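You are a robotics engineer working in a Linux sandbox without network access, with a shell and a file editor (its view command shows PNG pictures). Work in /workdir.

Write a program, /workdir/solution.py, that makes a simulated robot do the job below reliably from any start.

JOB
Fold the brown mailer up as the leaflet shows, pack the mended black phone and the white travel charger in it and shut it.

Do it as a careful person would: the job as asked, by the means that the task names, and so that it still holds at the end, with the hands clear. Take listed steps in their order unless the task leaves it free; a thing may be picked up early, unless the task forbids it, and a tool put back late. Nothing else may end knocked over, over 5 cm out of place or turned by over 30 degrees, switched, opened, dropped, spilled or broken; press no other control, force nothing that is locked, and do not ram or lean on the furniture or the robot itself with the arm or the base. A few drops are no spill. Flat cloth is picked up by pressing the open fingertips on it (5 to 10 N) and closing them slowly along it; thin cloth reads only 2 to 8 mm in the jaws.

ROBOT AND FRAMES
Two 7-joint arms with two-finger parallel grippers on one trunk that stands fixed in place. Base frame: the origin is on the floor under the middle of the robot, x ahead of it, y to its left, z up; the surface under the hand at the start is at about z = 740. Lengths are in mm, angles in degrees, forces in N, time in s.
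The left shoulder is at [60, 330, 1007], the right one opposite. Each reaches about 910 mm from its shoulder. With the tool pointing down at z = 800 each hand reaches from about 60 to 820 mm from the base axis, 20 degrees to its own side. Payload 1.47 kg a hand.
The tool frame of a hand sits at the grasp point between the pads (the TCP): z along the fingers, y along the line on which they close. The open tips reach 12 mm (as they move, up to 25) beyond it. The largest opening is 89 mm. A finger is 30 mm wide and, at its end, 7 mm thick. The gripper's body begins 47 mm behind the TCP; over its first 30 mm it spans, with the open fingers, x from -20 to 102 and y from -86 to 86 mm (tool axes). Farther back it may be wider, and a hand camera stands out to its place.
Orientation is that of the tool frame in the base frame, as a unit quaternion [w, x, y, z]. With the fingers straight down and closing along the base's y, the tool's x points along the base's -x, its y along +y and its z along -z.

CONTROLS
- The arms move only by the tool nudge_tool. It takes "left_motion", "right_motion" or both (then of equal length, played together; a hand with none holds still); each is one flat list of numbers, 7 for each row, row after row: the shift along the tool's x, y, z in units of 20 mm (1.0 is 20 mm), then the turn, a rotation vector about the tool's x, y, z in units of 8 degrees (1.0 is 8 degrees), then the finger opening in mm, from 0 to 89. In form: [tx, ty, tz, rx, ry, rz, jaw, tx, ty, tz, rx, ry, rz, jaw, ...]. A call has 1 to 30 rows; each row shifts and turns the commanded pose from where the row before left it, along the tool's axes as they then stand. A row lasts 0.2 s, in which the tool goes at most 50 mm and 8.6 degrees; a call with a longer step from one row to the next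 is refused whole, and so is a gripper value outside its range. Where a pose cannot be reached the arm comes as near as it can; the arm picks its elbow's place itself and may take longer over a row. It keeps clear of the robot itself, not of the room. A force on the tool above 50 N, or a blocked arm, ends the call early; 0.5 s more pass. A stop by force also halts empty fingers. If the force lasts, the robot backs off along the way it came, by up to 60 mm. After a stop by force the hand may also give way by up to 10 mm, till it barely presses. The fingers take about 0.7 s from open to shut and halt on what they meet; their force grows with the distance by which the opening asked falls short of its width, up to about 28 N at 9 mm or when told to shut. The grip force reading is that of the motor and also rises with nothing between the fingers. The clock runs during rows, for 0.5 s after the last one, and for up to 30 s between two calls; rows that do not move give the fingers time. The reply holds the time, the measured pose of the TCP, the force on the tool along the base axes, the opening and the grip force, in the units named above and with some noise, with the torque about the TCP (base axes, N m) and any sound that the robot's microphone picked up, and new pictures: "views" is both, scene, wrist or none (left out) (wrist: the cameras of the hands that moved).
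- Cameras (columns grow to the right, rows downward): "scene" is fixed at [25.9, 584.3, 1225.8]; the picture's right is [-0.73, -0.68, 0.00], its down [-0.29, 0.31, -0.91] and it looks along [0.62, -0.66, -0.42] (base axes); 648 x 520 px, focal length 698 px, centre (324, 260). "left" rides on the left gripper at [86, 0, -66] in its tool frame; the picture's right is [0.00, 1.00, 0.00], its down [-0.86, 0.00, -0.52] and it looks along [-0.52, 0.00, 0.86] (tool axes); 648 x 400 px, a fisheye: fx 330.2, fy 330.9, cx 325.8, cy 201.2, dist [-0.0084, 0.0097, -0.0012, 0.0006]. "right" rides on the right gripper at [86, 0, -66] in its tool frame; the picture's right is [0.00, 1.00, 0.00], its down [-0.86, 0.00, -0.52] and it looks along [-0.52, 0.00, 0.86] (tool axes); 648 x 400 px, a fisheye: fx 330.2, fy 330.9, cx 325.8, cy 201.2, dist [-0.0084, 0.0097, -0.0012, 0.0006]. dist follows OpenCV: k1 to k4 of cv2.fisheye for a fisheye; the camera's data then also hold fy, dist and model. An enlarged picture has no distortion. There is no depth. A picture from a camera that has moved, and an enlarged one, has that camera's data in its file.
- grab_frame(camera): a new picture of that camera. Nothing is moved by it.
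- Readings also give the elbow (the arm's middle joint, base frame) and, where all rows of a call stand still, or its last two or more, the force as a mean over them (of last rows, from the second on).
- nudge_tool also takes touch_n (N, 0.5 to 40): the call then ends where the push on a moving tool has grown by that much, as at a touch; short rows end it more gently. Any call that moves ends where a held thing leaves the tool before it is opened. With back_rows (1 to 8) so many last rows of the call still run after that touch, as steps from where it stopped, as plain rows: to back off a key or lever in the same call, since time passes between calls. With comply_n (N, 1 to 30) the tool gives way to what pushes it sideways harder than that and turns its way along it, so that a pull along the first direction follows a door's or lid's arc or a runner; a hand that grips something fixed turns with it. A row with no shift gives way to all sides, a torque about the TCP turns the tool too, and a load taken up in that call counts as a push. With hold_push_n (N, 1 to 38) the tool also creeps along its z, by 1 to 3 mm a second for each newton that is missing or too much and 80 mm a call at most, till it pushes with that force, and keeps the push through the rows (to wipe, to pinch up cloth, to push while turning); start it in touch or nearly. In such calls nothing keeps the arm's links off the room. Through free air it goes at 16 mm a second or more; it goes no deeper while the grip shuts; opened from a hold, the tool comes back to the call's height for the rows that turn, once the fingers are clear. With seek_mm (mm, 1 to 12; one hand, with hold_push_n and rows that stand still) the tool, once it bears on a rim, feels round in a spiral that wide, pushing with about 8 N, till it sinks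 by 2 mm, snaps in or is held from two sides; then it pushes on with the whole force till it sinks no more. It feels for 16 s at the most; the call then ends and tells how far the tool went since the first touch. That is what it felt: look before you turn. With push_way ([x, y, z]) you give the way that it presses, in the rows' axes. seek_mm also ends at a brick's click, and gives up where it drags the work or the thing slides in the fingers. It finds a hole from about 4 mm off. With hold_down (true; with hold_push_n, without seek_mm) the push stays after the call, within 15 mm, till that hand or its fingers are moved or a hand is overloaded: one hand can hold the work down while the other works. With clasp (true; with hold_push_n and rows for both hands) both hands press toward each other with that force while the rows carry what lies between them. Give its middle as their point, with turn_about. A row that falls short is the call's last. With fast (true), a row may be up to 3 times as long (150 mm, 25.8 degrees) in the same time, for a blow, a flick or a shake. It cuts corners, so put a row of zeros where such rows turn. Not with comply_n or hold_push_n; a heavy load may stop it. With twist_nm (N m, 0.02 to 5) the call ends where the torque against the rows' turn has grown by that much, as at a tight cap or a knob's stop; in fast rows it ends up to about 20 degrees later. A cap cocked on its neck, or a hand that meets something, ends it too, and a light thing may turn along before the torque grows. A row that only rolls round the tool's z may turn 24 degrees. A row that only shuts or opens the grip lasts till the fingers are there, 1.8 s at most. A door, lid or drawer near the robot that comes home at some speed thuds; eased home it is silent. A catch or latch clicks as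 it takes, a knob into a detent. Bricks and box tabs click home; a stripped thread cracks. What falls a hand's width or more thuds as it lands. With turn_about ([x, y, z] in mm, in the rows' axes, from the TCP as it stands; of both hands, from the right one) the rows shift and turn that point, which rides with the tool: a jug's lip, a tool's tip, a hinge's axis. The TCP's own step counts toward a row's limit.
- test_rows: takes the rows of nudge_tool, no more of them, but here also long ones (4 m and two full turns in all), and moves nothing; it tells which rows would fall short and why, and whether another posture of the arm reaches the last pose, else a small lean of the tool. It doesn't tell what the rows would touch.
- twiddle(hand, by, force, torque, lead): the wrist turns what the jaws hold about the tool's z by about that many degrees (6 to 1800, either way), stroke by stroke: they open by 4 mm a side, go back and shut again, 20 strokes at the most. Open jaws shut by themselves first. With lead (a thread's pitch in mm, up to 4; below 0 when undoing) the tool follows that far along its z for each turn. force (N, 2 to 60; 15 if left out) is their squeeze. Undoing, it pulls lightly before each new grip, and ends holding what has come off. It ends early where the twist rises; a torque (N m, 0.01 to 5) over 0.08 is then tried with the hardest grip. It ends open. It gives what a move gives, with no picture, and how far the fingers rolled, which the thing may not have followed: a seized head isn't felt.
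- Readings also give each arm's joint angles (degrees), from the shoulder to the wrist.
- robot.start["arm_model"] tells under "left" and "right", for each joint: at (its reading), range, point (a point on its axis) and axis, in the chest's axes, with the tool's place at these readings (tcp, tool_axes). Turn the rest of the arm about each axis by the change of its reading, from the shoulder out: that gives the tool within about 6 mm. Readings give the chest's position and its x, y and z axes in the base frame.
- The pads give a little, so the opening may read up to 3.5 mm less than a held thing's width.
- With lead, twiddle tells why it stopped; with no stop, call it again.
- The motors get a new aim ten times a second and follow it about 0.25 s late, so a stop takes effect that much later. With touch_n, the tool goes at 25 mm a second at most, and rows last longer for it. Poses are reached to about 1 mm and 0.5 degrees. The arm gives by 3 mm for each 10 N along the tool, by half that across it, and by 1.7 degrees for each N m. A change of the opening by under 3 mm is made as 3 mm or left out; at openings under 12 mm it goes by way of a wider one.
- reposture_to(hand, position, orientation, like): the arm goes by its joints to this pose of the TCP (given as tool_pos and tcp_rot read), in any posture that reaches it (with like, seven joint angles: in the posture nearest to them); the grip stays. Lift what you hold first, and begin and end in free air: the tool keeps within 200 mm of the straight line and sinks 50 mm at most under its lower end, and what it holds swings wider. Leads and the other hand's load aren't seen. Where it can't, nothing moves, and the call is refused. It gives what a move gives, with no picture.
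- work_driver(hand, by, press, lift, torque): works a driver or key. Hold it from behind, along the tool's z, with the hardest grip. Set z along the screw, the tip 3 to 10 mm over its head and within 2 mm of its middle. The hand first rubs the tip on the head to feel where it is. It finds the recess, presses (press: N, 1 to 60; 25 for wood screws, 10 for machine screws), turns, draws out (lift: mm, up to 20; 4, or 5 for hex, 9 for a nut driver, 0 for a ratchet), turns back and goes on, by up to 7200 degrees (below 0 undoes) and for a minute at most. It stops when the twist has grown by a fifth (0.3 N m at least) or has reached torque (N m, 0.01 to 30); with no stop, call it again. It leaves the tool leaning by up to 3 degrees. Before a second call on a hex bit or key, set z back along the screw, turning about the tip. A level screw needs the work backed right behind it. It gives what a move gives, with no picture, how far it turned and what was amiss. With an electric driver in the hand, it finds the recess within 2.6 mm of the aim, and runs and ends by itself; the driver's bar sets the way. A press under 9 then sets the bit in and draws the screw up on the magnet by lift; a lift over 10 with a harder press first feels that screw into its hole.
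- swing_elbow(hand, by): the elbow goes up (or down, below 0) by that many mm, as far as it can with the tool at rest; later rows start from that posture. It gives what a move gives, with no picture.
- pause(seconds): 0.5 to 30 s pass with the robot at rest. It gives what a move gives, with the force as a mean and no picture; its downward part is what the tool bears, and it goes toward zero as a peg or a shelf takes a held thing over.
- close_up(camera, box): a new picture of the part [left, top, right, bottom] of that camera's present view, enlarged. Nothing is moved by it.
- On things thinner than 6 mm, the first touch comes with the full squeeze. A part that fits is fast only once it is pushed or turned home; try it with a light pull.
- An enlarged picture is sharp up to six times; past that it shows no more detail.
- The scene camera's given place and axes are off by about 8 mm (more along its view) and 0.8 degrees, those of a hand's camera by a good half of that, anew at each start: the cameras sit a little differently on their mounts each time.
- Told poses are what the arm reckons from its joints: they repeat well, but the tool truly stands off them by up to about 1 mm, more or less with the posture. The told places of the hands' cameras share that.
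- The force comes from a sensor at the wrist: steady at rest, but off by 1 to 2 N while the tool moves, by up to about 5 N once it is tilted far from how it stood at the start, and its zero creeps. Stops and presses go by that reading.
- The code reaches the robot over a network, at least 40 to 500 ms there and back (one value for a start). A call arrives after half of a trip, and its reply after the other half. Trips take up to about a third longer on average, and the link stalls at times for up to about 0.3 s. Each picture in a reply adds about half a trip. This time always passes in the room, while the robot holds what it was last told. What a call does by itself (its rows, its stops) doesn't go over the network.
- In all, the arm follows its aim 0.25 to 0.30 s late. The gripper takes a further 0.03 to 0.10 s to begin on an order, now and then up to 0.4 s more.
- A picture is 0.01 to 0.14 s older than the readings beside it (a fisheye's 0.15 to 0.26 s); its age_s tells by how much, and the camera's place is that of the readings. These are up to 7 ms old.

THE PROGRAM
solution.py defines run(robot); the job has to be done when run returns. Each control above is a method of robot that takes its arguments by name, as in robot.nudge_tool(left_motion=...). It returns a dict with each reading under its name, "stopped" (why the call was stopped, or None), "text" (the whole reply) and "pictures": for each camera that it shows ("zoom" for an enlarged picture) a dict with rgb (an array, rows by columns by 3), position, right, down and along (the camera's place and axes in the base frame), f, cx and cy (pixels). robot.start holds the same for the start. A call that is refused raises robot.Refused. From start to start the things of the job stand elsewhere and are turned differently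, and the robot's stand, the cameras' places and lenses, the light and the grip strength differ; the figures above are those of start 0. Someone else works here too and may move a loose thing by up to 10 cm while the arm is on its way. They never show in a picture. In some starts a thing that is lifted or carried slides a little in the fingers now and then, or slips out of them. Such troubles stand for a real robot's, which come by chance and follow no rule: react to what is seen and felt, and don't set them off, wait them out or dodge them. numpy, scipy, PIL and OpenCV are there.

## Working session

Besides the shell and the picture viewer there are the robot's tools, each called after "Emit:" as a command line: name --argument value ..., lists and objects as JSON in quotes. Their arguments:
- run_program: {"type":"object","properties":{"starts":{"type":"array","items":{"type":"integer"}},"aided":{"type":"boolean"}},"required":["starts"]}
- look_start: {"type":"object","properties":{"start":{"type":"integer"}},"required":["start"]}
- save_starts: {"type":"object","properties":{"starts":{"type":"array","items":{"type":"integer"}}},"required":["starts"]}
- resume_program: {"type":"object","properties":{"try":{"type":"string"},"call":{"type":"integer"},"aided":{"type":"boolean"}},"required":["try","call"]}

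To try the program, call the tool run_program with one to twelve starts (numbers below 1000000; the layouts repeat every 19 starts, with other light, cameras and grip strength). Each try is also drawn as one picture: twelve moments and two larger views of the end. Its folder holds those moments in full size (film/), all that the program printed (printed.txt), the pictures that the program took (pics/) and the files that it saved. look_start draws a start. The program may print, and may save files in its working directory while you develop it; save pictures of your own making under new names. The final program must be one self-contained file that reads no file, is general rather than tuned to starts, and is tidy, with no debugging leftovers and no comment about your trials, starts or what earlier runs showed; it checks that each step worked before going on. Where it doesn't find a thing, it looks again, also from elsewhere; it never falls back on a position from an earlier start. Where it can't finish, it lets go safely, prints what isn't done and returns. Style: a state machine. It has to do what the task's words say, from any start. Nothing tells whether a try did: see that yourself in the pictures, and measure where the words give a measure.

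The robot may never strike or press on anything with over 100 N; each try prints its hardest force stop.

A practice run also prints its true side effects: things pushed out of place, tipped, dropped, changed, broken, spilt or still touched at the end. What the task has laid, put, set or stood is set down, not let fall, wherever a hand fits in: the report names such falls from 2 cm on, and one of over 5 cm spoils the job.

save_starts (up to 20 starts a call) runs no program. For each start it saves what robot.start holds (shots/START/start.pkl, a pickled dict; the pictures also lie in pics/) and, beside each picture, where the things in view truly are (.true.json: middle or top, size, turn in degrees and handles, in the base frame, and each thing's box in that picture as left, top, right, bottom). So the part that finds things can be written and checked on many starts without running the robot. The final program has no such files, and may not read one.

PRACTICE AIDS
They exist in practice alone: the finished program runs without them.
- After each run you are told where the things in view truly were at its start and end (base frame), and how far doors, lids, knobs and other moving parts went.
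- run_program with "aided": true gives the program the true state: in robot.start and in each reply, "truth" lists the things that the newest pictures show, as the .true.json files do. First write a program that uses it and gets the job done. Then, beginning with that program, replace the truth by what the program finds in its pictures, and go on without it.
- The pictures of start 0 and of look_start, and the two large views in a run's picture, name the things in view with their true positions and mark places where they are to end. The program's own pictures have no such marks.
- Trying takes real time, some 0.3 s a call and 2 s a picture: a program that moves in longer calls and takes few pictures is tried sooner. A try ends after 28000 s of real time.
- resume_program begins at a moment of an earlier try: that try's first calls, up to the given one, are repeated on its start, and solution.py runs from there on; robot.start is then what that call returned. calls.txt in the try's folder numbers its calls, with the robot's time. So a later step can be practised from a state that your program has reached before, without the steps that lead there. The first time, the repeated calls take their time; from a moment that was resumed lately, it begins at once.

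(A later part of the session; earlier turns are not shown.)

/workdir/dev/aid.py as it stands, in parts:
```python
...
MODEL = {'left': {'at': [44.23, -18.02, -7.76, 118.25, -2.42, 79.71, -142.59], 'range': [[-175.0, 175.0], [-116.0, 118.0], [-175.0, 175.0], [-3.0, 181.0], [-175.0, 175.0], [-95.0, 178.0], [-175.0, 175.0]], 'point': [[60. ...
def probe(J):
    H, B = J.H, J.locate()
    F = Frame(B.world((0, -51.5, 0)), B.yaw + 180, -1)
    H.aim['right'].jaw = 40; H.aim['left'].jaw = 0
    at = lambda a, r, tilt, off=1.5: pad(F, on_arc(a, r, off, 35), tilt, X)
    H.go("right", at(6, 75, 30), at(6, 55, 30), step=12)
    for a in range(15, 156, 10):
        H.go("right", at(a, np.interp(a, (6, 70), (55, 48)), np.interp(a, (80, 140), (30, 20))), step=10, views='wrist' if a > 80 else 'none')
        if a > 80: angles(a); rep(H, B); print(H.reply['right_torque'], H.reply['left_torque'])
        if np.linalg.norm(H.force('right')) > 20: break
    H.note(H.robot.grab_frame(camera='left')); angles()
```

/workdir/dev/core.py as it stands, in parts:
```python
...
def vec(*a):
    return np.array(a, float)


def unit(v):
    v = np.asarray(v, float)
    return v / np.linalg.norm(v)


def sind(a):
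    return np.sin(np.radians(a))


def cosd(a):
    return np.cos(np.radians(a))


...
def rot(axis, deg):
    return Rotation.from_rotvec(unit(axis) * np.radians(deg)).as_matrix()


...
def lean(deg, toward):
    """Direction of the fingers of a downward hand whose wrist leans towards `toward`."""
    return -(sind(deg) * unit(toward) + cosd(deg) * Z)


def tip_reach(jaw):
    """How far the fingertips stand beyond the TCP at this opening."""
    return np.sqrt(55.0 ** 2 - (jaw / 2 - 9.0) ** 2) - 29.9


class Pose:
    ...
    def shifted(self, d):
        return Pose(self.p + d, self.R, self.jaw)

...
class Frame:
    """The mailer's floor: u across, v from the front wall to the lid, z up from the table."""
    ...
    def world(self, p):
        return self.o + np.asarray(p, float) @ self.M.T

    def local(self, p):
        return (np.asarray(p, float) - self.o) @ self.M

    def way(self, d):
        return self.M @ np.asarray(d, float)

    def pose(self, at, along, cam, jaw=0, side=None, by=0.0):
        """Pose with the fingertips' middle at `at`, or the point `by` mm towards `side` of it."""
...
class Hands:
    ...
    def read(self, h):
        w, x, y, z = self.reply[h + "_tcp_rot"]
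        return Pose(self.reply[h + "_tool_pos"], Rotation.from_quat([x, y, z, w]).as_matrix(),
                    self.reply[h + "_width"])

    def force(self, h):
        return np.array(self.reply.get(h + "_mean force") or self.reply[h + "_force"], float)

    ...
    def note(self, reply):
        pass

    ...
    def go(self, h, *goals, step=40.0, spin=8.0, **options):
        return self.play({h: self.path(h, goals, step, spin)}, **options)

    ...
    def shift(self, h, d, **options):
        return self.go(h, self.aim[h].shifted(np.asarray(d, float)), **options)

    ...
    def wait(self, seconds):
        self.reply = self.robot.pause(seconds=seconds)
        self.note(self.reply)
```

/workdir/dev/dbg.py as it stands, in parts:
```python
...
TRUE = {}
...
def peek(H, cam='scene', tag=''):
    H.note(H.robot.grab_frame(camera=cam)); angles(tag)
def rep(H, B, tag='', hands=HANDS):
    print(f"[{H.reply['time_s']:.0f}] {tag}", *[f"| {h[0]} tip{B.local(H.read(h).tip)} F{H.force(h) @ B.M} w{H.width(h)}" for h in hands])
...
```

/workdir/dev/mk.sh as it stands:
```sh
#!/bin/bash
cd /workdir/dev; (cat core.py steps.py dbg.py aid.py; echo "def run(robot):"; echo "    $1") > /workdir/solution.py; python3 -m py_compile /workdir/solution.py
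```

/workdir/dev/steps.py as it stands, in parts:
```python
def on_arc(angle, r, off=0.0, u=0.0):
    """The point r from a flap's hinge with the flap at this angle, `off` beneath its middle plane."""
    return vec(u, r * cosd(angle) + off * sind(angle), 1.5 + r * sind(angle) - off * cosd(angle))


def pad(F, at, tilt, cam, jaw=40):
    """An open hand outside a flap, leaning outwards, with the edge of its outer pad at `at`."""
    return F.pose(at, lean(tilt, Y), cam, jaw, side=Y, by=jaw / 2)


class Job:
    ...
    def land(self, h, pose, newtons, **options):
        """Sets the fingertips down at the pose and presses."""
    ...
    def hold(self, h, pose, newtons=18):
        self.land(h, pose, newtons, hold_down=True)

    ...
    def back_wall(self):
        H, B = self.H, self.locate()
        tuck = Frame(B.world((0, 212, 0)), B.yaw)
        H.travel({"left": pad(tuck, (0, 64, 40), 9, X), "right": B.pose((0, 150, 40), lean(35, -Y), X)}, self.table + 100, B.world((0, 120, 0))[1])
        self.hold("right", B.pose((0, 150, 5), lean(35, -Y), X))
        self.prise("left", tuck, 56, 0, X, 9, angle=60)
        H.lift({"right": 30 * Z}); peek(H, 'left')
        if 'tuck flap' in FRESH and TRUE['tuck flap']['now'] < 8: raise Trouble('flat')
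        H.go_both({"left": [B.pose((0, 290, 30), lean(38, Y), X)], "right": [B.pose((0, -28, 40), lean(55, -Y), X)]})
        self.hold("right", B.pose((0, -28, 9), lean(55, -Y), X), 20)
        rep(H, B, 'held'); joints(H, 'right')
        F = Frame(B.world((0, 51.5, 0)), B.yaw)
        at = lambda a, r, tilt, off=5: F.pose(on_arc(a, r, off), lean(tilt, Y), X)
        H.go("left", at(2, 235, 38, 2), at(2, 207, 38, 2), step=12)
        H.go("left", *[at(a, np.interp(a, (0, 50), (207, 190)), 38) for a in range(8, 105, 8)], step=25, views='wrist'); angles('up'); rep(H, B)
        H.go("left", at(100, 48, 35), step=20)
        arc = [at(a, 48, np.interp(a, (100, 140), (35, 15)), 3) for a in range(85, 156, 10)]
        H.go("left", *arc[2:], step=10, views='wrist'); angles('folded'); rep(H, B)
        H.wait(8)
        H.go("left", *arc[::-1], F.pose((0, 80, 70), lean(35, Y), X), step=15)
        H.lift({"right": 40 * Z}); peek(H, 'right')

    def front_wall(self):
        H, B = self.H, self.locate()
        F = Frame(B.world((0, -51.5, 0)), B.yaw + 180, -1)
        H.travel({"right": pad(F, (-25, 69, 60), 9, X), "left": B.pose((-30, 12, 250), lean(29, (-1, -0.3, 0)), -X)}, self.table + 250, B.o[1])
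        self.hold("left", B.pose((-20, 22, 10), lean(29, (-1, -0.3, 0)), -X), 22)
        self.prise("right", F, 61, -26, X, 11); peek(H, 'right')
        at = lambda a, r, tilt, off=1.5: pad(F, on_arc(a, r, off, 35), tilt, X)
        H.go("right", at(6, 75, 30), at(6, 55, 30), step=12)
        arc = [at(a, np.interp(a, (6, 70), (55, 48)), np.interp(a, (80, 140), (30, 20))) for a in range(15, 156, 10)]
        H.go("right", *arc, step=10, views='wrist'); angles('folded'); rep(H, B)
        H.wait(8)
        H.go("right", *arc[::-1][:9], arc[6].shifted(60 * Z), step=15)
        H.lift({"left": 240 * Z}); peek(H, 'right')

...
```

```bash
cd /workdir/runs/027_start11; ls pics film; python3 -c "
from PIL import Image
import glob
a=[Image.open(sorted(glob.glob('pics/*_right.png'))[-1]),Image.open(sorted(glob.glob('pics/*_left.png'))[-1])]
im=Image.new('RGB',(1296,400));im.paste(a[0],(0,0));im.paste(a[1],(648,0));im.save('/workdir/tmp/v.png')"; grep -n "front_wall" -A12 ../02[0-3]*/printed.txt | cut -c1-200 | head -40
```

```text
film:
00_86s.png
01_94s.png
02_94s.png
03_100s.png
04_106s.png
05_112s.png
06_112s.png
07_119s.png
08_122s.png
09_129s.png
10_129s.png
11_136s.png

pics:
090_right.json
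090_right.png
091_scene.json
091_scene.png
101_right.json
101_right.png
102_right.json
102_right.png
103_right.json
103_right.png
104_right.json
104_right.png
105_right.json
105_right.png
106_left.json
106_left.png
../021_start11/printed.txt:23:== front_wall t=82
../021_start11/printed.txt-24-[102] table | r tip[-25.8  49.2   3.6] F[-1.8  0.8  4. ] w40.0
../021_start11/printed.txt-25-[104] pushed | r tip[-25.3  40.4   3.6] F[-1.   4.4  4.9] w41.1
../021_start11/printed.txt-26-[107] lifted | r tip[-26.7  17.1  47.5] F[-0.1 -1.   0.6] w40.0
../021_start11/printed.txt-27-     box [484.0, -53.0, 741.0] 0.0 0 bw=75 fw=16
../021_start11/printed.txt-28-     box [485.0, -53.0, 741.0] 0.0 0 bw=75 fw=16
../021_start11/printed.txt-29-    under box [485.0, -53.0, 741.0] 0.0 0 bw=75 fw=16
../021_start11/printed.txt-30-    folded box [485.0, -53.0, 741.0] 0.0 0 bw=75 fw=136 lfe=-2 rfe=-2
../021_start11/printed.txt-31-[114]  | l tip[-20.5  14.9   9.3] F[-3.   4.5 17.6] w0.0 | r tip[36.4  1.6 42.3] F[-1.6 -4.2  4.1] w40.3
../021_start11/printed.txt-32-     box [485.0, -53.0, 741.0] 0.0 0 bw=75 fw=80 tf=21
```

View /workdir/tmp/v.png

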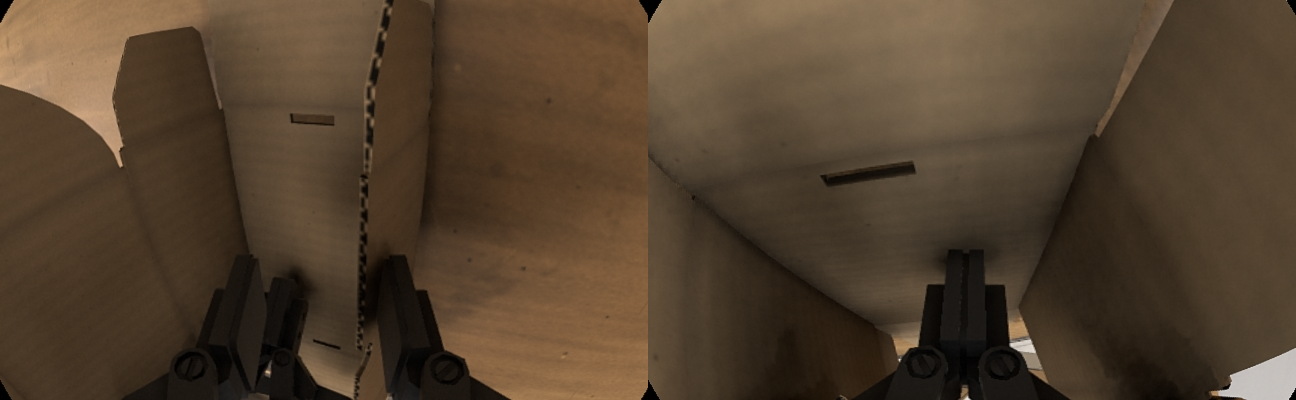

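```bash
cd /workdir/runs; ls 021_start11 026_start11; for f in 021_start11/pics/*_left.json 027_start11/pics/106_left.json; do echo $f $(cat $f | tr -d '\n ' | cut -c1-170); done; grep -n "def front_wall" -A16 021_start11/solution.py 2>/dev/null
```

```text
021_start11:
calls.txt
film
film.png
pics
printed.txt
solution.py

026_start11:
calls.txt
film
film.png
pics
printed.txt
solution.py
021_start11/pics/000_left.json {"position":[289.9,108.4,1134.9],"right":[-0.0005,1.0,0.0006],"down":[0.8564,0.0001,0.5164],"along":[0.5164,0.0007,-0.8564],"f":330.2,"cx":325.8,"cy":201.2,"fy":330.9,"di
021_start11/pics/030_left.json {"position":[566.1,176.9,879.2],"right":[-0.0077,-0.9878,0.1557],"down":[-0.8551,0.0872,0.5111],"along":[-0.5184,-0.1292,-0.8453],"f":330.2,"cx":325.8,"cy":201.2,"fy":330
021_start11/pics/034_left.json {"position":[567.0,217.6,887.4],"right":[-0.0078,-0.9876,0.1572],"down":[-0.8551,0.0881,0.5109],"along":[-0.5184,-0.1303,-0.8452],"f":330.2,"cx":325.8,"cy":201.2,"fy":330
021_start11/pics/040_left.json {"position":[567.5,261.6,817.2],"right":[-0.0013,-0.7889,0.6146],"down":[-0.8527,0.3219,0.4114],"along":[-0.5224,-0.5235,-0.6731],"f":330.2,"cx":325.8,"cy":201.2,"fy":330
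021_start11/pics/042_left.json {"position":[567.4,13.1,996.7],"right":[-0.0015,-0.7894,0.614],"down":[-0.8523,0.3221,0.4121],"along":[-0.5231,-0.5227,-0.6733],"f":330.2,"cx":325.8,"cy":201.2,"fy":330.9
021_start11/pics/044_left.json {"position":[567.6,48.4,862.2],"right":[-0.0019,-0.8193,0.5734],"down":[-0.8534,0.3003,0.4262],"along":[-0.5214,-0.4884,-0.6997],"f":330.2,"cx":325.8,"cy":201.2,"fy":330.
021_start11/pics/045_left.json {"position":[567.2,-9.7,862.2],"right":[0.0016,-0.9675,0.2529],"down":[-0.8551,0.1298,0.5019],"along":[-0.5183,-0.217,-0.8272],"f":330.2,"cx":325.8,"cy":201.2,"fy":330.9,
027_start11/pics/106_left.json {"position":[349.5,-39.3,787.8],"right":[-0.0199,0.9897,0.1423],"down":[0.5173,-0.1116,0.8485],"along":[0.8555,0.0905,-0.5097],"f":330.2,"cx":325.8,"cy":201.2,"fy":330.9,
387:    def front_wall(self):
388-        H, B = self.H, self.locate()
389-        F = Frame(B.world((0, -51.5, 0)), B.yaw + 180, -1)
390-        H.travel({"right": pad(F, (-25, 69, 60), 9, X), "left": B.pose((-30, 15, 250), lean(28, -X), -X)}, self.table + 250, B.o[1])
391-        self.hold("left", B.pose((-20, 15, 10), lean(28, -X), -X))
392-        self.prise("right", F, 61, -26, X); peek(H, 'right')
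393-        at = lambda a, r, tilt, off=1.5: pad(F, on_arc(a, r, off, 35), tilt, X)
394-        H.go("right", at(6, 75, 30), at(6, 55, 30), step=12, views='wrist'); angles('under')
395-        arc = [at(a, np.interp(a, (6, 70), (55, 48)), np.interp(a, (80, 140), (30, 20))) for a in range(20, 141, 10)]
396-        H.go("right", *arc, step=10, views='wrist'); angles('folded'); rep(H, B)
397-        H.wait(7)
398-        H.go("right", *arc[::-1][:7], arc[6].shifted(60 * Z), step=15)
399-        H.lift({"left": 240 * Z}); peek(H, 'right')
400-
401-np.set_printoptions(precision=1, suppress=True, linewidth=200)
402-TRUE = {}
403-FRESH = []
```

```bash
cd /workdir/dev; python3 - <<'E'
s=open('steps.py').read()
s=s.replace('B.pose((-30, 12, 250), lean(29, (-1, -0.3, 0)), -X)','B.pose((-30, 10, 250), lean(28, -X), -X)').replace('B.pose((-20, 22, 10), lean(29, (-1, -0.3, 0)), -X), 22','B.pose((-20, 19, 10), lean(28, -X), -X), 22')
s=s.replace("(35, 15)), 3) for a in range(85, 156, 10)]","(35, 15)), 3) for a in range(85, 166, 10)]")
s=s.replace("(30, 20))) for a in range(15, 156, 10)]","(30, 20))) for a in range(12, 163, 10)]")
s=s.replace("H.wait(8)","H.wait(20); peek(H, 'right'); rep(H, B)")
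open('steps.py','w').write(s)
s=open('aid.py').read()
s=s[:s.index('def probe')]
open('aid.py','w').write(s)
E
./mk.sh "attempt(begin(robot),'back_wall','front_wall','turn_box')"
```

```text
(no output)
```

Emit:
resume_program --try "021_start11" --call 12 --aided true

```text
start 11: the program ran to its end; ended at 212 s after 97 calls; force stops 0; side effects: none; picture: runs/028_start11/film.png
truly, at the start (base frame, mm): brown mailer middle [493.0, -6.0, 741.0], turned -90.0 degrees; mended black phone middle [528.0, -349.0, 748.0], turned -25.0 degrees; brown mailer inside top [497.0, -6.0, 743.0], turned -90.0 degrees; white travel charger middle [544.0, 284.0, 751.0], turned 104.0 degrees; brown mailer right back ear middle [573.0, -113.0, 741.0], turned to 0.0 degrees (shut 90.0, open 0.0); brown mailer right inner wall middle [492.0, -191.0, 741.0], turned to -0.0 degrees (shut 90.0, open 0.0); brown mailer right lid wing middle [655.0, -106.0, 741.0], turned to 0.0 degrees (shut 90.0, open 0.0); brown mailer right wall top middle [492.0, -158.0, 741.0], turned to -0.0 degrees (shut 90.0, open 0.0); brown mailer right outer wall middle [492.0, -125.0, 741.0], turned to -0.0 degrees (shut 90.0, open 0.0); brown mailer left front ear middle [413.0, 102.0, 741.0], turned to -0.0 degrees (shut 90.0, open 0.0); brown mailer lid middle [655.0, -6.0, 741.0], turned to -0.0 degrees (shut 90.0, open 0.0); brown mailer back wall middle [575.0, -6.0, 741.0], turned to -0.0 degrees (shut 90.0, open 0.0); brown mailer left outer wall middle [494.0, 114.0, 741.0], turned to -0.0 degrees (shut 90.0, open 0.0); brown mailer front wall middle [411.0, -5.0, 741.0], turned to 0.0 degrees (shut 90.0, open 0.0); brown mailer right front ear middle [412.0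, -113.0, 741.0], turned to -0.0 degrees (shut 90.0, open 0.0); brown mailer left wall top middle [494.0, 147.0, 741.0], turned to -0.0 degrees (shut 90.0, open 0.0)
truly, at the end (base frame, mm): brown mailer middle [449.0, 51.0, 741.0], turned 90.0 degrees; mended black phone middle [528.0, -349.0, 748.0], turned -25.0 degrees; brown mailer inside top [445.0, 51.0, 743.0], turned 90.0 degrees; white travel charger middle [544.0, 284.0, 751.0], turned 104.0 degrees; brown mailer front wall middle [504.0, 51.0, 771.0], turned to 82.7 degrees (shut 90.0, open 0.0); brown mailer lid middle [364.0, 51.0, 847.0], turned to -13.0 degrees (shut 90.0, open 0.0); brown mailer left front ear middle [507.0, -56.0, 770.0], turned to -9.2 degrees (shut 90.0, open 0.0); brown mailer right front ear middle [508.0, 158.0, 770.0], turned to -9.2 degrees (shut 90.0, open 0.0); brown mailer tuck flap middle [345.0, 51.0, 919.0], turned to 27.8 degrees (shut 90.0, open 0.0); brown mailer back wall middle [391.0, 51.0, 772.0], turned to 78.4 degrees (shut 90.0, open 0.0); brown mailer left lid wing middle [364.0, -48.0, 847.0], turned to 0.1 degrees (shut 90.0, open 0.0); brown mailer right lid wing middle [364.0, 151.0, 847.0], turned to 0.1 degrees (shut 90.0, open 0.0); brown mailer left outer wall middle [448.0, -68.0, 742.0], turned to 0.3 degrees (shut 90.0, open 0.0); brown mailer right outer wall middle [449.0, 170.0, 742.0], turned to 0.1 degrees (shut 90.0, open 0.0); brown mailer left back ear middle [380.0, -53.0, 768.0], turned to -31.1 degrees (shut 90.0, open 0.0); brown mailer right back ear middle [381.0, 156.0, 768.0], turned to -29.9 degrees (shut 90.0, open 0.0)
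truly, parts that move: brown mailer right back ear turns from 90 (shut) to 0 (open) degrees: 0 at the start, -59.6 to 0.1 on the way, -29.9 at the end; brown mailer right inner wall turns from 90 (shut) to 0 (open) degrees: -0 at the start, -0 to -0 on the way, -0 at the end; brown mailer right lid wing turns from 90 (shut) to 0 (open) degrees: 0 at the start, 0 to 0.1 on the way, 0.1 at the end; brown mailer right wall top turns from 90 (shut) to 0 (open) degrees: -0 at the start, -0 to -0 on the way, -0 at the end; brown mailer right outer wall turns from 90 (shut) to 0 (open) degrees: -0 at the start, -0 to 0.5 on the way, 0.1 at the end; brown mailer left front ear turns from 90 (shut) to 0 (open) degrees: -0 at the start, -21.3 to 0.1 on the way, -9.2 at the end; brown mailer lid turns from 90 (shut) to 0 (open) degrees: -0 at the start, -27.7 to 10.4 on the way, -13 at the end; brown mailer back wall turns from 90 (shut) to 0 (open) degrees: -0 at the start, -0 to 155.2 on the way, 78.4 at the end
== back_wall t=24
[49] seek | l tip[ 0.2 35.7  3.8] F[-0.8 10.6  5.6] w42.2
[51] leg | l tip[ 0.1 32.1 22.5] F[ 0.2  9.3 -0.5] w41.4
[53] leg | l tip[ 0.1  5.9 52.7] F[-0.5  5.3  3.3] w40.7
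     box [483.0, -52.0, 742.0] 0.0 0 tf=27
[64] held | l tip[  0.2 291.9  29.7] F[-0.9 -0.   0. ] w0.0 | r tip[  0.7 -28.5   8.8] F[-7.  -3.3 18.3] w0.0
    right [ -1.  28.  11. 129.  80.  50. -61.]
    up box [483.0, -52.0, 742.0] 0.0 0 bw=90 lid=10 tf=36
[72]  | l tip[  0.6  11.6 185.4] F[-0.8  0.8  0.2] w0.0 | r tip[  1.1 -28.4   8.6] F[-6.  -2.3 19.9] w0.0
    folded box [486.0, -54.0, 741.0] 0.0 0 bw=147 lbe=-27 lid=-14 rbe=-27 tf=21
[76]  | l tip[ 3.3 13.4 27.2] F[-8.5 14.9 23.8] w0.0 | r tip[  3.5 -30.3   8.6] F[-4.5 -5.4 20.6] w0.0
     box [486.0, -54.0, 741.0] 0.0 0 bw=155 lbe=-60 lid=-28 rbe=-60
[97]  | l tip[ 4.1 10.  21.9] F[-2.5  7.4 13.6] w0.0 | r tip[  4.2 -30.3   8.6] F[-4.1 -5.3 20.8] w0.0
     box [486.0, -54.0, 741.0] 0.0 0 bw=92 lbe=-33 lid=-12 rbe=-33
== front_wall t=102
[133] seek | r tip[-24.6  34.9   3.7] F[-1.2 12.7  4.6] w42.5
[136] leg | r tip[-25.9  23.6  25.3] F[-0.7  0.2  0. ] w40.0
[153] seek | r tip[-23.9  34.3   3.8] F[-1.8 16.9  7.2] w43.3
[156] leg | r tip[-23.9  30.6  24.8] F[ 1.7 13.1  0.7] w42.5
[158] leg | r tip[-23.2  12.5  50.5] F[ 0.6 10.1  6.1] w42.2
     box [489.0, -50.0, 741.0] -2.0 0 bw=78 fw=21 lbe=-31
    folded box [490.0, -48.0, 741.0] -1.0 0 fw=144 lfe=-20 rbe=-30 rfe=-20
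[166]  | l tip[-17.4  18.9   9.3] F[-2.7  7.5 22.5] w0.0 | r tip[38.   4.1 29.6] F[ -4.4 -12.9  11.2] w43.3
     box [491.0, -48.0, 741.0] 0.0 0 
[186]  | l tip[-16.7  19.2   9.3] F[-2.3  7.8 22.5] w0.0 | r tip[38.8  5.2 29.9] F[ -3.3 -11.9  10.7] w42.9
     box [491.0, -48.0, 741.0] 0.0 0 fw=86 lfe=-9 rfe=-9 tf=28
== turn_box t=192
pinch 3.0
    want [450.  50. 740.] 90 box [449.0, 51.0, 741.0] 90.0 0 fw=83
```

```bash
cd /workdir/dev; sed -n 50,66p ../runs/028_start11/calls.txt | tr '\n' ';'; cat >> aid.py <<'E'
def probe(J):
    H, B = J.H, J.locate()
    F = Frame(B.world((0, -51.5, 0)), B.yaw + 180, -1)
    h, length, u, cam = 'right', 61, -26, X
    H.aim['right'].jaw = 40; H.aim['left'].jaw = 0
    J.hold("left", B.pose((-20, 19, 10), lean(28, -X), -X), 22)
    B = J.locate(); F = Frame(B.world((0, -51.5, 0)), B.yaw + 180, -1)
    H.go(h, pad(F, (u, length + 7, 7), 9, cam))
    J.land(h, pad(F, (u, length + 7, 0), 9, cam), 3)
    def log(tag):
        H.note(H.robot.grab_frame(camera='right'))
        P = H.read(h); e = F.local(P.tip + P.R[:, 1] * np.sign(P.R[:, 1] @ F.way(Y)) * P.jaw / 2)
        t = TRUE['front wall']; a = t['now']; hinge = F.local(t['pivot'])
        print(tag, 'pad', e[1:], 'F', H.force(h) @ F.M, 'w', P.jaw, 'a', a, 'edge', (on_arc(a, 61) + (0, hinge[1], 0))[1:], 'hold', H.force('left') @ F.M)
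    log('landed')
    for i in range(14):
        H.shift(h, F.way(-1.5 * Y)); log('seek')
        if (H.force(h) @ F.M)[1] > 10: break
    origin = H.aim[h].shifted(-F.way(on_arc(0, length)))
    for a in (1, 2, 3, 4, 6, 8, 10, 12, 14, 16, 19, 22, 26, 30):
        H.go(h, origin.shifted(F.way(on_arc(a, length - a / 20)))); log(a)
E
./mk.sh "probe(begin(robot))"
```

```text
50 105.1 s nudge_tool;51 107.8 s reposture_to;52 111.0 s reposture_to;53 113.7 s nudge_tool;54 115.6 s nudge_tool;55 117.2 s nudge_tool;56 119.1 s nudge_tool;57 120.2 s nudge_tool;58 121.8 s nudge_tool;59 123.1 s nudge_tool;60 124.2 s nudge_tool;61 125.0 s nudge_tool;62 125.9 s nudge_tool;63 126.8 s nudge_tool;64 127.7 s nudge_tool;65 128.6 s nudge_tool;66 129.5 s nudge_tool;
```

Emit:
resume_program --try "028_start11" --call 53 --aided true

```text
start 11: the program ran to its end; ended at 150 s after 57 calls; force stops 0; side effects: parcel is still touched; parcel front is still touched; picture: runs/029_start11/film.png
truly, at the start (base frame, mm): brown mailer middle [493.0, -6.0, 741.0], turned -90.0 degrees; mended black phone middle [528.0, -349.0, 748.0], turned -25.0 degrees; brown mailer inside top [497.0, -6.0, 743.0], turned -90.0 degrees; white travel charger middle [544.0, 284.0, 751.0], turned 104.0 degrees; brown mailer right back ear middle [573.0, -113.0, 741.0], turned to 0.0 degrees (shut 90.0, open 0.0); brown mailer right inner wall middle [492.0, -191.0, 741.0], turned to -0.0 degrees (shut 90.0, open 0.0); brown mailer right lid wing middle [655.0, -106.0, 741.0], turned to 0.0 degrees (shut 90.0, open 0.0); brown mailer right wall top middle [492.0, -158.0, 741.0], turned to -0.0 degrees (shut 90.0, open 0.0); brown mailer right outer wall middle [492.0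, -125.0, 741.0], turned to -0.0 degrees (shut 90.0, open 0.0); brown mailer left front ear middle [413.0, 102.0, 741.0], turned to -0.0 degrees (shut 90.0, open 0.0); brown mailer lid middle [655.0, -6.0, 741.0], turned to -0.0 degrees (shut 90.0, open 0.0); brown mailer back wall middle [575.0, -6.0, 741.0], turned to -0.0 degrees (shut 90.0, open 0.0); brown mailer left outer wall middle [494.0, 114.0, 741.0], turned to -0.0 degrees (shut 90.0, open 0.0); brown mailer front wall middle [411.0, -5.0, 741.0], turned to 0.0 degrees (shut 90.0, open 0.0); brown mailer right front ear middle [412.0, -113.0, 741.0], turned to -0.0 degrees (shut 90.0, open 0.0); brown mailer left wall top middle [494.0, 147.0, 741.0], turned to -0.0 degrees (shut 90.0, open 0.0)
truly, at the end (base frame, mm): brown mailer middle [487.0, -50.0, 741.0], turned -2.0 degrees; mended black phone middle [528.0, -349.0, 748.0], turned -25.0 degrees; brown mailer inside top [487.0, -46.0, 743.0], turned -2.0 degrees; white travel charger middle [544.0, 284.0, 751.0], turned 104.0 degrees; brown mailer front wall middle [484.0, -128.0, 756.0], turned to 28.3 degrees (shut 90.0, open 0.0); brown mailer back wall middle [489.0, 8.0, 771.0], turned to 78.1 degrees (shut 90.0, open 0.0); brown mailer left front ear middle [377.0, -123.0, 755.0], turned to 0.1 degrees (shut 90.0, open 0.0); brown mailer left back ear middle [385.0, 23.0, 768.0], turned to -31.0 degrees (shut 90.0, open 0.0); brown mailer left outer wall middle [368.0, -46.0, 742.0], turned to 0.2 degrees (shut 90.0, open 0.0); brown mailer lid middle [490.0, 34.0, 847.0], turned to -11.4 degrees (shut 90.0, open 0.0); brown mailer left lid wing middle [391.0, 37.0, 847.0], turned to 0.2 degrees (shut 90.0, open 0.0); brown mailer left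 wall top middle [334.0, -45.0, 742.0], turned to 0.0 degrees (shut 90.0, open 0.0); brown mailer right front ear middle [592.0, -131.0, 755.0], turned to 0.1 degrees (shut 90.0, open 0.0); brown mailer right back ear middle [593.0, 16.0, 767.0], turned to -31.7 degrees (shut 90.0, open 0.0); brown mailer right outer wall middle [606.0, -54.0, 742.0], turned to 0.1 degrees (shut 90.0, open 0.0); brown mailer left inner wall middle [301.0, -44.0, 742.0], turned to -0.0 degrees (shut 90.0, open 0.0)
truly, parts that move: brown mailer right back ear turns from 90 (shut) to 0 (open) degrees: 0 at the start, -59.6 to 0.1 on the way, -31.7 at the end; brown mailer right inner wall turns from 90 (shut) to 0 (open) degrees: -0 at the start, -0 to -0 on the way, -0 at the end; brown mailer right lid wing turns from 90 (shut) to 0 (open) degrees: 0 at the start, 0 to 0.1 on the way, 0.1 at the end; brown mailer right wall top turns from 90 (shut) to 0 (open) degrees: -0 at the start, -0 to -0 on the way, -0 at the end; brown mailer right outer wall turns from 90 (shut) to 0 (open) degrees: -0 at the start, -0 to 0.5 on the way, 0.1 at the end; brown mailer left front ear turns from 90 (shut) to 0 (open) degrees: -0 at the start, -0 to 0.1 on the way, 0.1 at the end; brown mailer lid turns from 90 (shut) to 0 (open) degrees: -0 at the start, -27.7 to 10.4 on the way, -11.4 at the end; brown mailer back wall turns from 90 (shut) to 0 (open) degrees: -0 at the start, -0 to 155.2 on the way, 78.1 at the end
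landed pad [68.6  0.8] F [-2.   0.9  3.5] w 40.0 a 1.1 edge [61.7  2.7] hold [-4.8 -5.6 20.7]
seek pad [68.4  0.8] F [-2.   2.6  4.8] w 40.3 a 1.1 edge [61.7  2.7] hold [-4.7 -5.6 20.4]
seek pad [66.3  0.8] F [-0.2  1.8  2.4] w 40.3 a 1.1 edge [61.7  2.7] hold [-4.5 -5.4 20.6]
seek pad [65.5  0.6] F [-0.6  3.   4.8] w 40.3 a 1.1 edge [61.7  2.7] hold [-4.6 -5.4 20.6]
seek pad [63.5  0.8] F [0.1 1.7 3.1] w 40.3 a 1.1 edge [61.7  2.7] hold [-4.4 -5.2 21.6]
seek pad [62.2  0.7] F [-0.1  1.8  3. ] w 40.3 a 1.1 edge [61.7  2.7] hold [-4.2 -5.5 21.8]
seek pad [61.2  0.7] F [-1.   2.9  3.2] w 40.3 a 1.0 edge [61.7  2.6] hold [-4.4 -5.4 21.8]
seek pad [61.   0.7] F [-0.6  5.1  3.8] w 40.7 a 1.0 edge [61.7  2.6] hold [-4.3 -5.3 21.7]
seek pad [60.9  0.9] F [-1.5  7.4  4.6] w 41.1 a 1.0 edge [61.7  2.6] hold [-4.3 -5.  21.7]
seek pad [60.9  0.9] F [-0.5  8.5  4.7] w 41.4 a 1.0 edge [61.7  2.6] hold [-4.2 -5.3 21.8]
seek pad [61.   0.8] F [-1.3 10.3  5.3] w 42.2 a 1.0 edge [61.7  2.6] hold [-4.4 -5.3 21.6]
1 pad [61.   0.9] F [-0.4 10.5  3.5] w 42.2 a 1.0 edge [61.7  2.6] hold [-4.3 -5.4 21.9]
2 pad [60.6  0.9] F [ 0.3 10.4  1.3] w 41.4 a 1.0 edge [61.7  2.6] hold [-4.2 -5.4 21.8]
3 pad [60.6  1.2] F [ 1.  10.1 -0.7] w 41.4 a 1.3 edge [61.7  2.9] hold [-4.3 -5.5 21.8]
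4 pad [60.6  2.4] F [ 0.9 10.1 -0.7] w 41.4 a 2.5 edge [61.7  4.2] hold [-4.5 -5.2 21.8]
6 pad [60.2  3.7] F [ 1.  10.  -0.9] w 41.4 a 3.8 edge [61.6  5.5] hold [-4.2 -5.4 21.9]
8 pad [60.1  6.2] F [ 1.4  9.7 -0.9] w 41.4 a 6.3 edge [61.3  8.2] hold [-3.8 -5.3 22. ]
10 pad [59.7  8.5] F [ 1.3  9.5 -1. ] w 41.4 a 8.4 edge [61.1 10.4] hold [-4.3 -5.5 21.8]
12 pad [59.7  9.8] F [ 1.   9.5 -0.7] w 41.4 a 10.0 edge [60.8 12.1] hold [-3.7 -5.3 21.1]
14 pad [59.4 11.7] F [ 1.2 11.4 -1.2] w 42.2 a 11.7 edge [60.5 13.9] hold [-4.1 -5.7 21.8]
16 pad [59.  13.6] F [ 1.1 11.5 -1. ] w 42.2 a 13.3 edge [60.1 15.5] hold [-3.9 -5.6 21.7]
19 pad [58.1 16.6] F [ 1.2 11.2 -1.3] w 42.2 a 16.2 edge [58.3 18.5] hold [-4.  -5.6 21.9]
22 pad [57. 20.] F [ 0.9 11.3 -0.3] w 42.2 a 19.7 edge [57.1 22.1] hold [-4.3 -6.  22.1]
26 pad [55.5 23.5] F [ 0.1 12.7  0.8] w 42.5 a 23.5 edge [55.7 25.8] hold [-4.  -6.  22.1]
30 pad [53.4 28.2] F [-0.1 12.   1.8] w 42.2 a 28.2 edge [53.5 30.3] hold [-4.1 -5.6 21.9]
```

```bash
cd /workdir/dev; cat > clr.py <<'E'
exec(open('/workdir/dev/core.py').read())
import itertools
from scipy.spatial import ConvexHull, cKDTree
from scipy.optimize import nnls
A=vec
def prism(yz, x0, x1): return np.array([(x, y, z) for x in (x0, x1) for y, z in yz], float)
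def cuboid(c, h): return np.array([np.array(c) + np.array(s) * h for s in itertools.product((-1, 1), repeat=3)], float)
def bar(a, b, r, x):
    a, b = np.array(a, float), np.array(b, float); d = unit(b - a); n = np.array([-d[1], d[0]])
    return prism([a - d * r * .7 + n * r * .7, a - d * r * .7 - n * r * .7, a + n * r, a - n * r, b + n * r, b - n * r, b + d * r * .7 + n * r * .7, b + d * r * .7 - n * r * .7], -x, x)
def gripper(P):
    w=P.jaw; t = tip_reach(w); h = w / 2; parts = {}
    for s in (1, -1):
        m = np.array([1, s, 1])
        parts['pad%d' % s] = prism([(h, t), (h + 4, t), (h + 7, t - 3), (h + 7, t - 38), (h, t - 38)], -15, 15) * m
        parts['fing%d' % s] = prism([(h + 6, t - 8), (h + 12, t - 12), (h + 14, t - 34), (h + 32, t - 57), (h + 32, t - 65), (h + 24, t - 67), (h + 4, t - 48), (h + 1, t - 38)], -10, 10) * m
        parts['outer%d' % s] = bar((35, -91), (h + 26, t - 61), 10, 9) * m
        parts['inner%d' % s] = bar((20, -76), (h + 11, t - 46), 6, 16) * m
    parts['body'] = np.vstack([cuboid((0, 0, -49), A(20, 52, 2)), cuboid((0, 0, -70), A(22, 54, 2)), cuboid((0, 0, -125), A(30, 42, 2))])
    ring = np.array([(40 * cosd(a), 40 * sind(a)) for a in range(0, 360, 30)])
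    parts['wrist'] = np.array([(x, y, z) for x, y in ring for z in (-125, -290)])
    parts['cam'] = cuboid((0, 0, 0), A(12, 13, 12)) @ rot(Y, -31).T + A(92, 0, -76)
    parts['strut'] = np.vstack([cuboid((30, 0, -122), A(4, 5, 4)), cuboid((88, 0, -80), A(4, 5, 4))])
    parts['rear'] = cuboid((-45, 0, -105), A(10, 20, 18))
    return {k: v @ P.R.T + P.p for k, v in parts.items()}
def dist(a, b):
    ca=a.mean(0); a=a-ca; b=b-ca
    M=np.vstack([np.c_[a.T,-b.T], 1e3*np.r_[np.ones(len(a)),np.zeros(len(b))], 1e3*np.r_[np.zeros(len(a)),np.ones(len(b))]])
    x,r=nnls(M,np.r_[0,0,0,1e3,1e3],maxiter=2000); return np.linalg.norm(M[:3]@x)
def gap(G, Hh, n=2):
    out=sorted((dist(a,b),i,j) for i,a in G.items() for j,b in Hh.items())
    return ' '.join(f'{i}/{j}:{d:.1f}' for d,i,j in out[:n])
def mailer(bw=0,fw=0,lid=0,tf=0,e=0,ow=0,top=0,iw=0,wing=0,fe=None):
    P={}
    def slab(xy,T):
        p=np.array([(x,y,z) for x,y in xy for z in (0,3)],float)
        for (pt,ax,a) in T[::-1]:
            c=vec(*pt,1.5); p=(p-c)@rot(ax,a).T+c
        return p
    rect=lambda u0,u1,v0,v1:[(u0,v0),(u1,v0),(u1,v1),(u0,v1)]
    Tb=[((0,51.5),X,bw)];Tf=[((0,-51.5),-X,fw)];Tl=Tb+[((0,112.5),X,lid)]
    P['bw']=slab(rect(-85,85,51.5,112.5),Tb);P['fw']=slab(rect(-85,85,-112.5,-51.5),Tf);P['lid']=slab(rect(-77,77,112.5,212),Tl)
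    P['tf']=slab([(-73,212),(73,212),(73,250),(57,268),(-57,268),(-73,250)],Tl+[((0,212),X,tf)])
    for s,n in((1,'+'),(-1,'-')):
        m=lambda xy,w=1:[(s*x,w*y) for x,y in xy]
        ear=[(85,111),(107,109.5),(132,95),(132,58.5),(129,55),(85,55)]
        P['be'+n]=slab(m(ear),Tb+[((85*s,0),-s*Y,e)]);P['fe'+n]=slab(m(ear,-1),Tf+[((85*s,0),-s*Y,e if fe is None else fe)])
        P['wing'+n]=slab(m([(77,115),(100,123),(118,140),(129.5,158),(129.5,188),(77,206)]),Tl+[((77*s,0),-s*Y,wing)])
        T=[((88.3*s,0),-s*Y,ow)];P['ow'+n]=slab(m(rect(88.3,149.5,-53,53)),T)
        T=T+[((149.5*s,0),-s*Y,top)];P['top'+n]=slab(m(rect(149.5,156,-50,50)),T)
        T=T+[((156*s,0),-s*Y,iw)];P['iw'+n]=slab(m([(156,-50),(215,-46),(215,46),(156,50)]),T)
    return P
def on_arc(angle, r, off=0.0, u=0.0): return vec(u, r * cosd(angle) + off * sind(angle), 1.5 + r * sind(angle) - off * cosd(angle))
def pad(F, at, tilt, cam, jaw=40): return F.pose(at, lean(tilt, Y), cam, jaw, side=Y, by=jaw / 2)
B=Frame((0,0,0),0)
E
cat > t5.py <<'E'
exec(open('/workdir/dev/clr.py').read())
F=Frame((0,-51.5,0),180,-1)
for name,P in dict(old=B.pose((-20,19,9),lean(28,-X),-X), bad=B.pose((-19,20,9.3),lean(29,(-1,-.3,0)),-X),
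   D35=B.pose((-25,22,4),lean(35,-X),-Y),D42=B.pose((-25,24,4),lean(42,(-1,-.1,0)),-Y),D50=B.pose((-25,24,4),lean(50,(-1,-.1,0)),-Y),D40b=B.pose((-25,26,6),lean(40,(-1,-.25,0)),-Y)).items():
    G=gripper(P); print(name, 'lowest', {k:round(v[:,2].min()) for k,v in G.items() if k in('pad1','pad-1','fing1','fing-1','body','cam')})
    M=mailer(bw=92,lid=-12,tf=22,e=-30); print('   back', gap(G,{k:M[k] for k in('bw','lid','be-','wing-','tf')}))
    for a in (100,120,140,158):
        M=mailer(fw=a,fe=-max(0,a-137)*2.5); W=gripper(pad(F,on_arc(a,48,1.5,22),np.interp(a,(80,140),(30,20)),X))
        print('  ',a,gap(G,{k:M[k] for k in('fw','fe-')},1),'| worker',gap(G,W,1))
    for u in(-26,26): print('   prise',u,gap(G,gripper(pad(F,on_arc(48,61,0,u),9,X)),1))
E
python3 t5.py
```

```text
old lowest {'pad1': 2, 'fing1': 11, 'pad-1': 2, 'fing-1': 11, 'body': 63, 'cam': 38}
   back outer1/bw:0.0 body/wing-:0.0
   100 body/fw:6.5 | worker rear/body:30.3
   120 outer-1/fw:4.4 | worker rear/body:25.4
   140 fing-1/fw:0.0 | worker rear/rear:15.0
   158 fing-1/fw:0.0 | worker rear/rear:6.9
   prise -26 body/fing-1:4.2
   prise 26 rear/body:42.8
bad lowest {'pad1': 2, 'fing1': 13, 'pad-1': 2, 'fing-1': 11, 'body': 54, 'cam': 37}
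   back body/lid:0.0 body/wing-:0.0
   100 body/fw:0.0 | worker rear/body:26.4
   120 outer-1/fw:0.0 | worker rear/rear:13.1
   140 fing-1/fw:0.0 | worker rear/rear:0.0
   158 fing-1/fw:0.0 | worker rear/rear:0.0
   prise -26 body/fing-1:0.0
   prise 26 rear/body:30.7
D35 lowest {'pad1': 2, 'fing1': 7, 'pad-1': 4, 'fing-1': 14, 'body': 33, 'cam': 65}
   back rear/lid:0.0 rear/wing-:0.0
   100 cam/fw:18.5 | worker body/pad-1:33.0
   120 body/fw:21.0 | worker body/pad-1:30.0
   140 body/fe-:8.6 | worker body/inner-1:29.0
   158 pad1/fw:1.4 | worker body/rear:21.0
   prise -26 cam/pad-1:25.5
   prise 26 body/fing-1:53.0
D42 lowest {'pad1': 1, 'fing1': 4, 'pad-1': 3, 'fing-1': 13, 'body': 21, 'cam': 53}
   back rear/wing-:0.0 wrist/wing-:3.4
   100 cam/fe-:15.4 | worker body/pad-1:40.8
   120 body/fe-:16.2 | worker body/pad-1:39.3
   140 body/fw:4.5 | worker fing-1/pad-1:37.5
   158 inner1/fw:0.1 | worker body/rear:30.9
   prise -26 body/outer-1:26.2
   prise 26 body/fing-1:58.8
D50 lowest {'pad1': 0, 'fing1': 2, 'pad-1': 3, 'fing-1': 13, 'body': 9, 'cam': 43}
   back rear/wing-:0.0 wrist/wing-:7.8
   100 strut/fe-:13.8 | worker body/pad-1:51.7
   120 body/fe-:14.6 | worker fing-1/pad-1:46.7
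   140 body/fw:2.6 | worker fing-1/pad-1:41.4
   158 body/fe-:0.0 | worker pad-1/pad1:34.7
   prise -26 body/outer-1:33.7
   prise 26 body/fing-1:68.3
D40b lowest {'pad1': 2, 'fing1': 6, 'pad-1': 4, 'fing-1': 15, 'body': 25, 'cam': 50}
   back rear/wing-:0.0 rear/lid:6.6
   100 cam/fe-:21.0 | worker body/pad-1:34.5
   120 body/fe-:10.2 | worker body/pad-1:33.7
   140 body/fe-:0.0 | worker body/inner-1:34.1
   158 body/fe-:0.0 | worker body/rear:23.9
   prise -26 body/outer-1:17.7
   prise 26 body/fing-1:52.0
```

```bash
cd /workdir/dev; cat > t5.py <<'E'
exec(open('/workdir/dev/clr.py').read())
F=Frame((0,-51.5,0),180,-1)
def mind(G,M):
    best=1e9
    for a in G.values():
        for b in M.values():
            if np.linalg.norm(a.mean(0)-b.mean(0))-np.linalg.norm(a-a.mean(0),axis=1).max()-np.linalg.norm(b-b.mean(0),axis=1).max()<best: best=min(best,dist(a,b))
    return best
Mb=mailer(bw=92,lid=-12,tf=22,e=-30); Mb={k:Mb[k] for k in('bw','lid','be-','wing-')}
Mf={}
for a in (95,120,135,145,156):
    M=mailer(fw=a,fe=-max(0,a-137)*2.5); Mf.update({k+str(a):M[k] for k in('fw','fe-')})
res=[]
for u in(-25,-45):
  for l in (30,38,46):
    for d in (0,-.15,-.3):
      for c in (0,.4):
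        for v in (22,27,32):
            G=gripper(B.pose((u,v,5),lean(l,(-1,d,0)),vec(-c,-1,0)))
            res.append((round(mind(G,Mb),1),round(mind(G,Mf),1),u,l,d,c,v))
res.sort(key=lambda r:-min(r[:2]))
for r in res[:12]: print(r)
E
time python3 t5.py
```

```text
(np.float64(0.4), np.float64(6.2), -45, 46, 0, 0, 27)
(np.float64(0.0), np.float64(2.2), -25, 30, 0, 0, 22)
(np.float64(0.0), np.float64(7.2), -25, 30, 0, 0, 27)
(np.float64(0.0), np.float64(12.2), -25, 30, 0, 0, 32)
(np.float64(0.0), np.float64(0.7), -25, 30, 0, 0.4, 22)
(np.float64(0.0), np.float64(3.8), -25, 30, 0, 0.4, 27)
(np.float64(0.0), np.float64(0.8), -25, 30, 0, 0.4, 32)
(np.float64(0.0), np.float64(0.1), -25, 30, -0.15, 0, 22)
(np.float64(0.0), np.float64(5.1), -25, 30, -0.15, 0, 27)
(np.float64(0.0), np.float64(10.1), -25, 30, -0.15, 0, 32)
(np.float64(0.0), np.float64(0.0), -25, 30, -0.15, 0.4, 22)
(np.float64(0.0), np.float64(3.7), -25, 30, -0.15, 0.4, 27)
real	0m3.114s
user	0m2.319s
sys	0m0.079s
```

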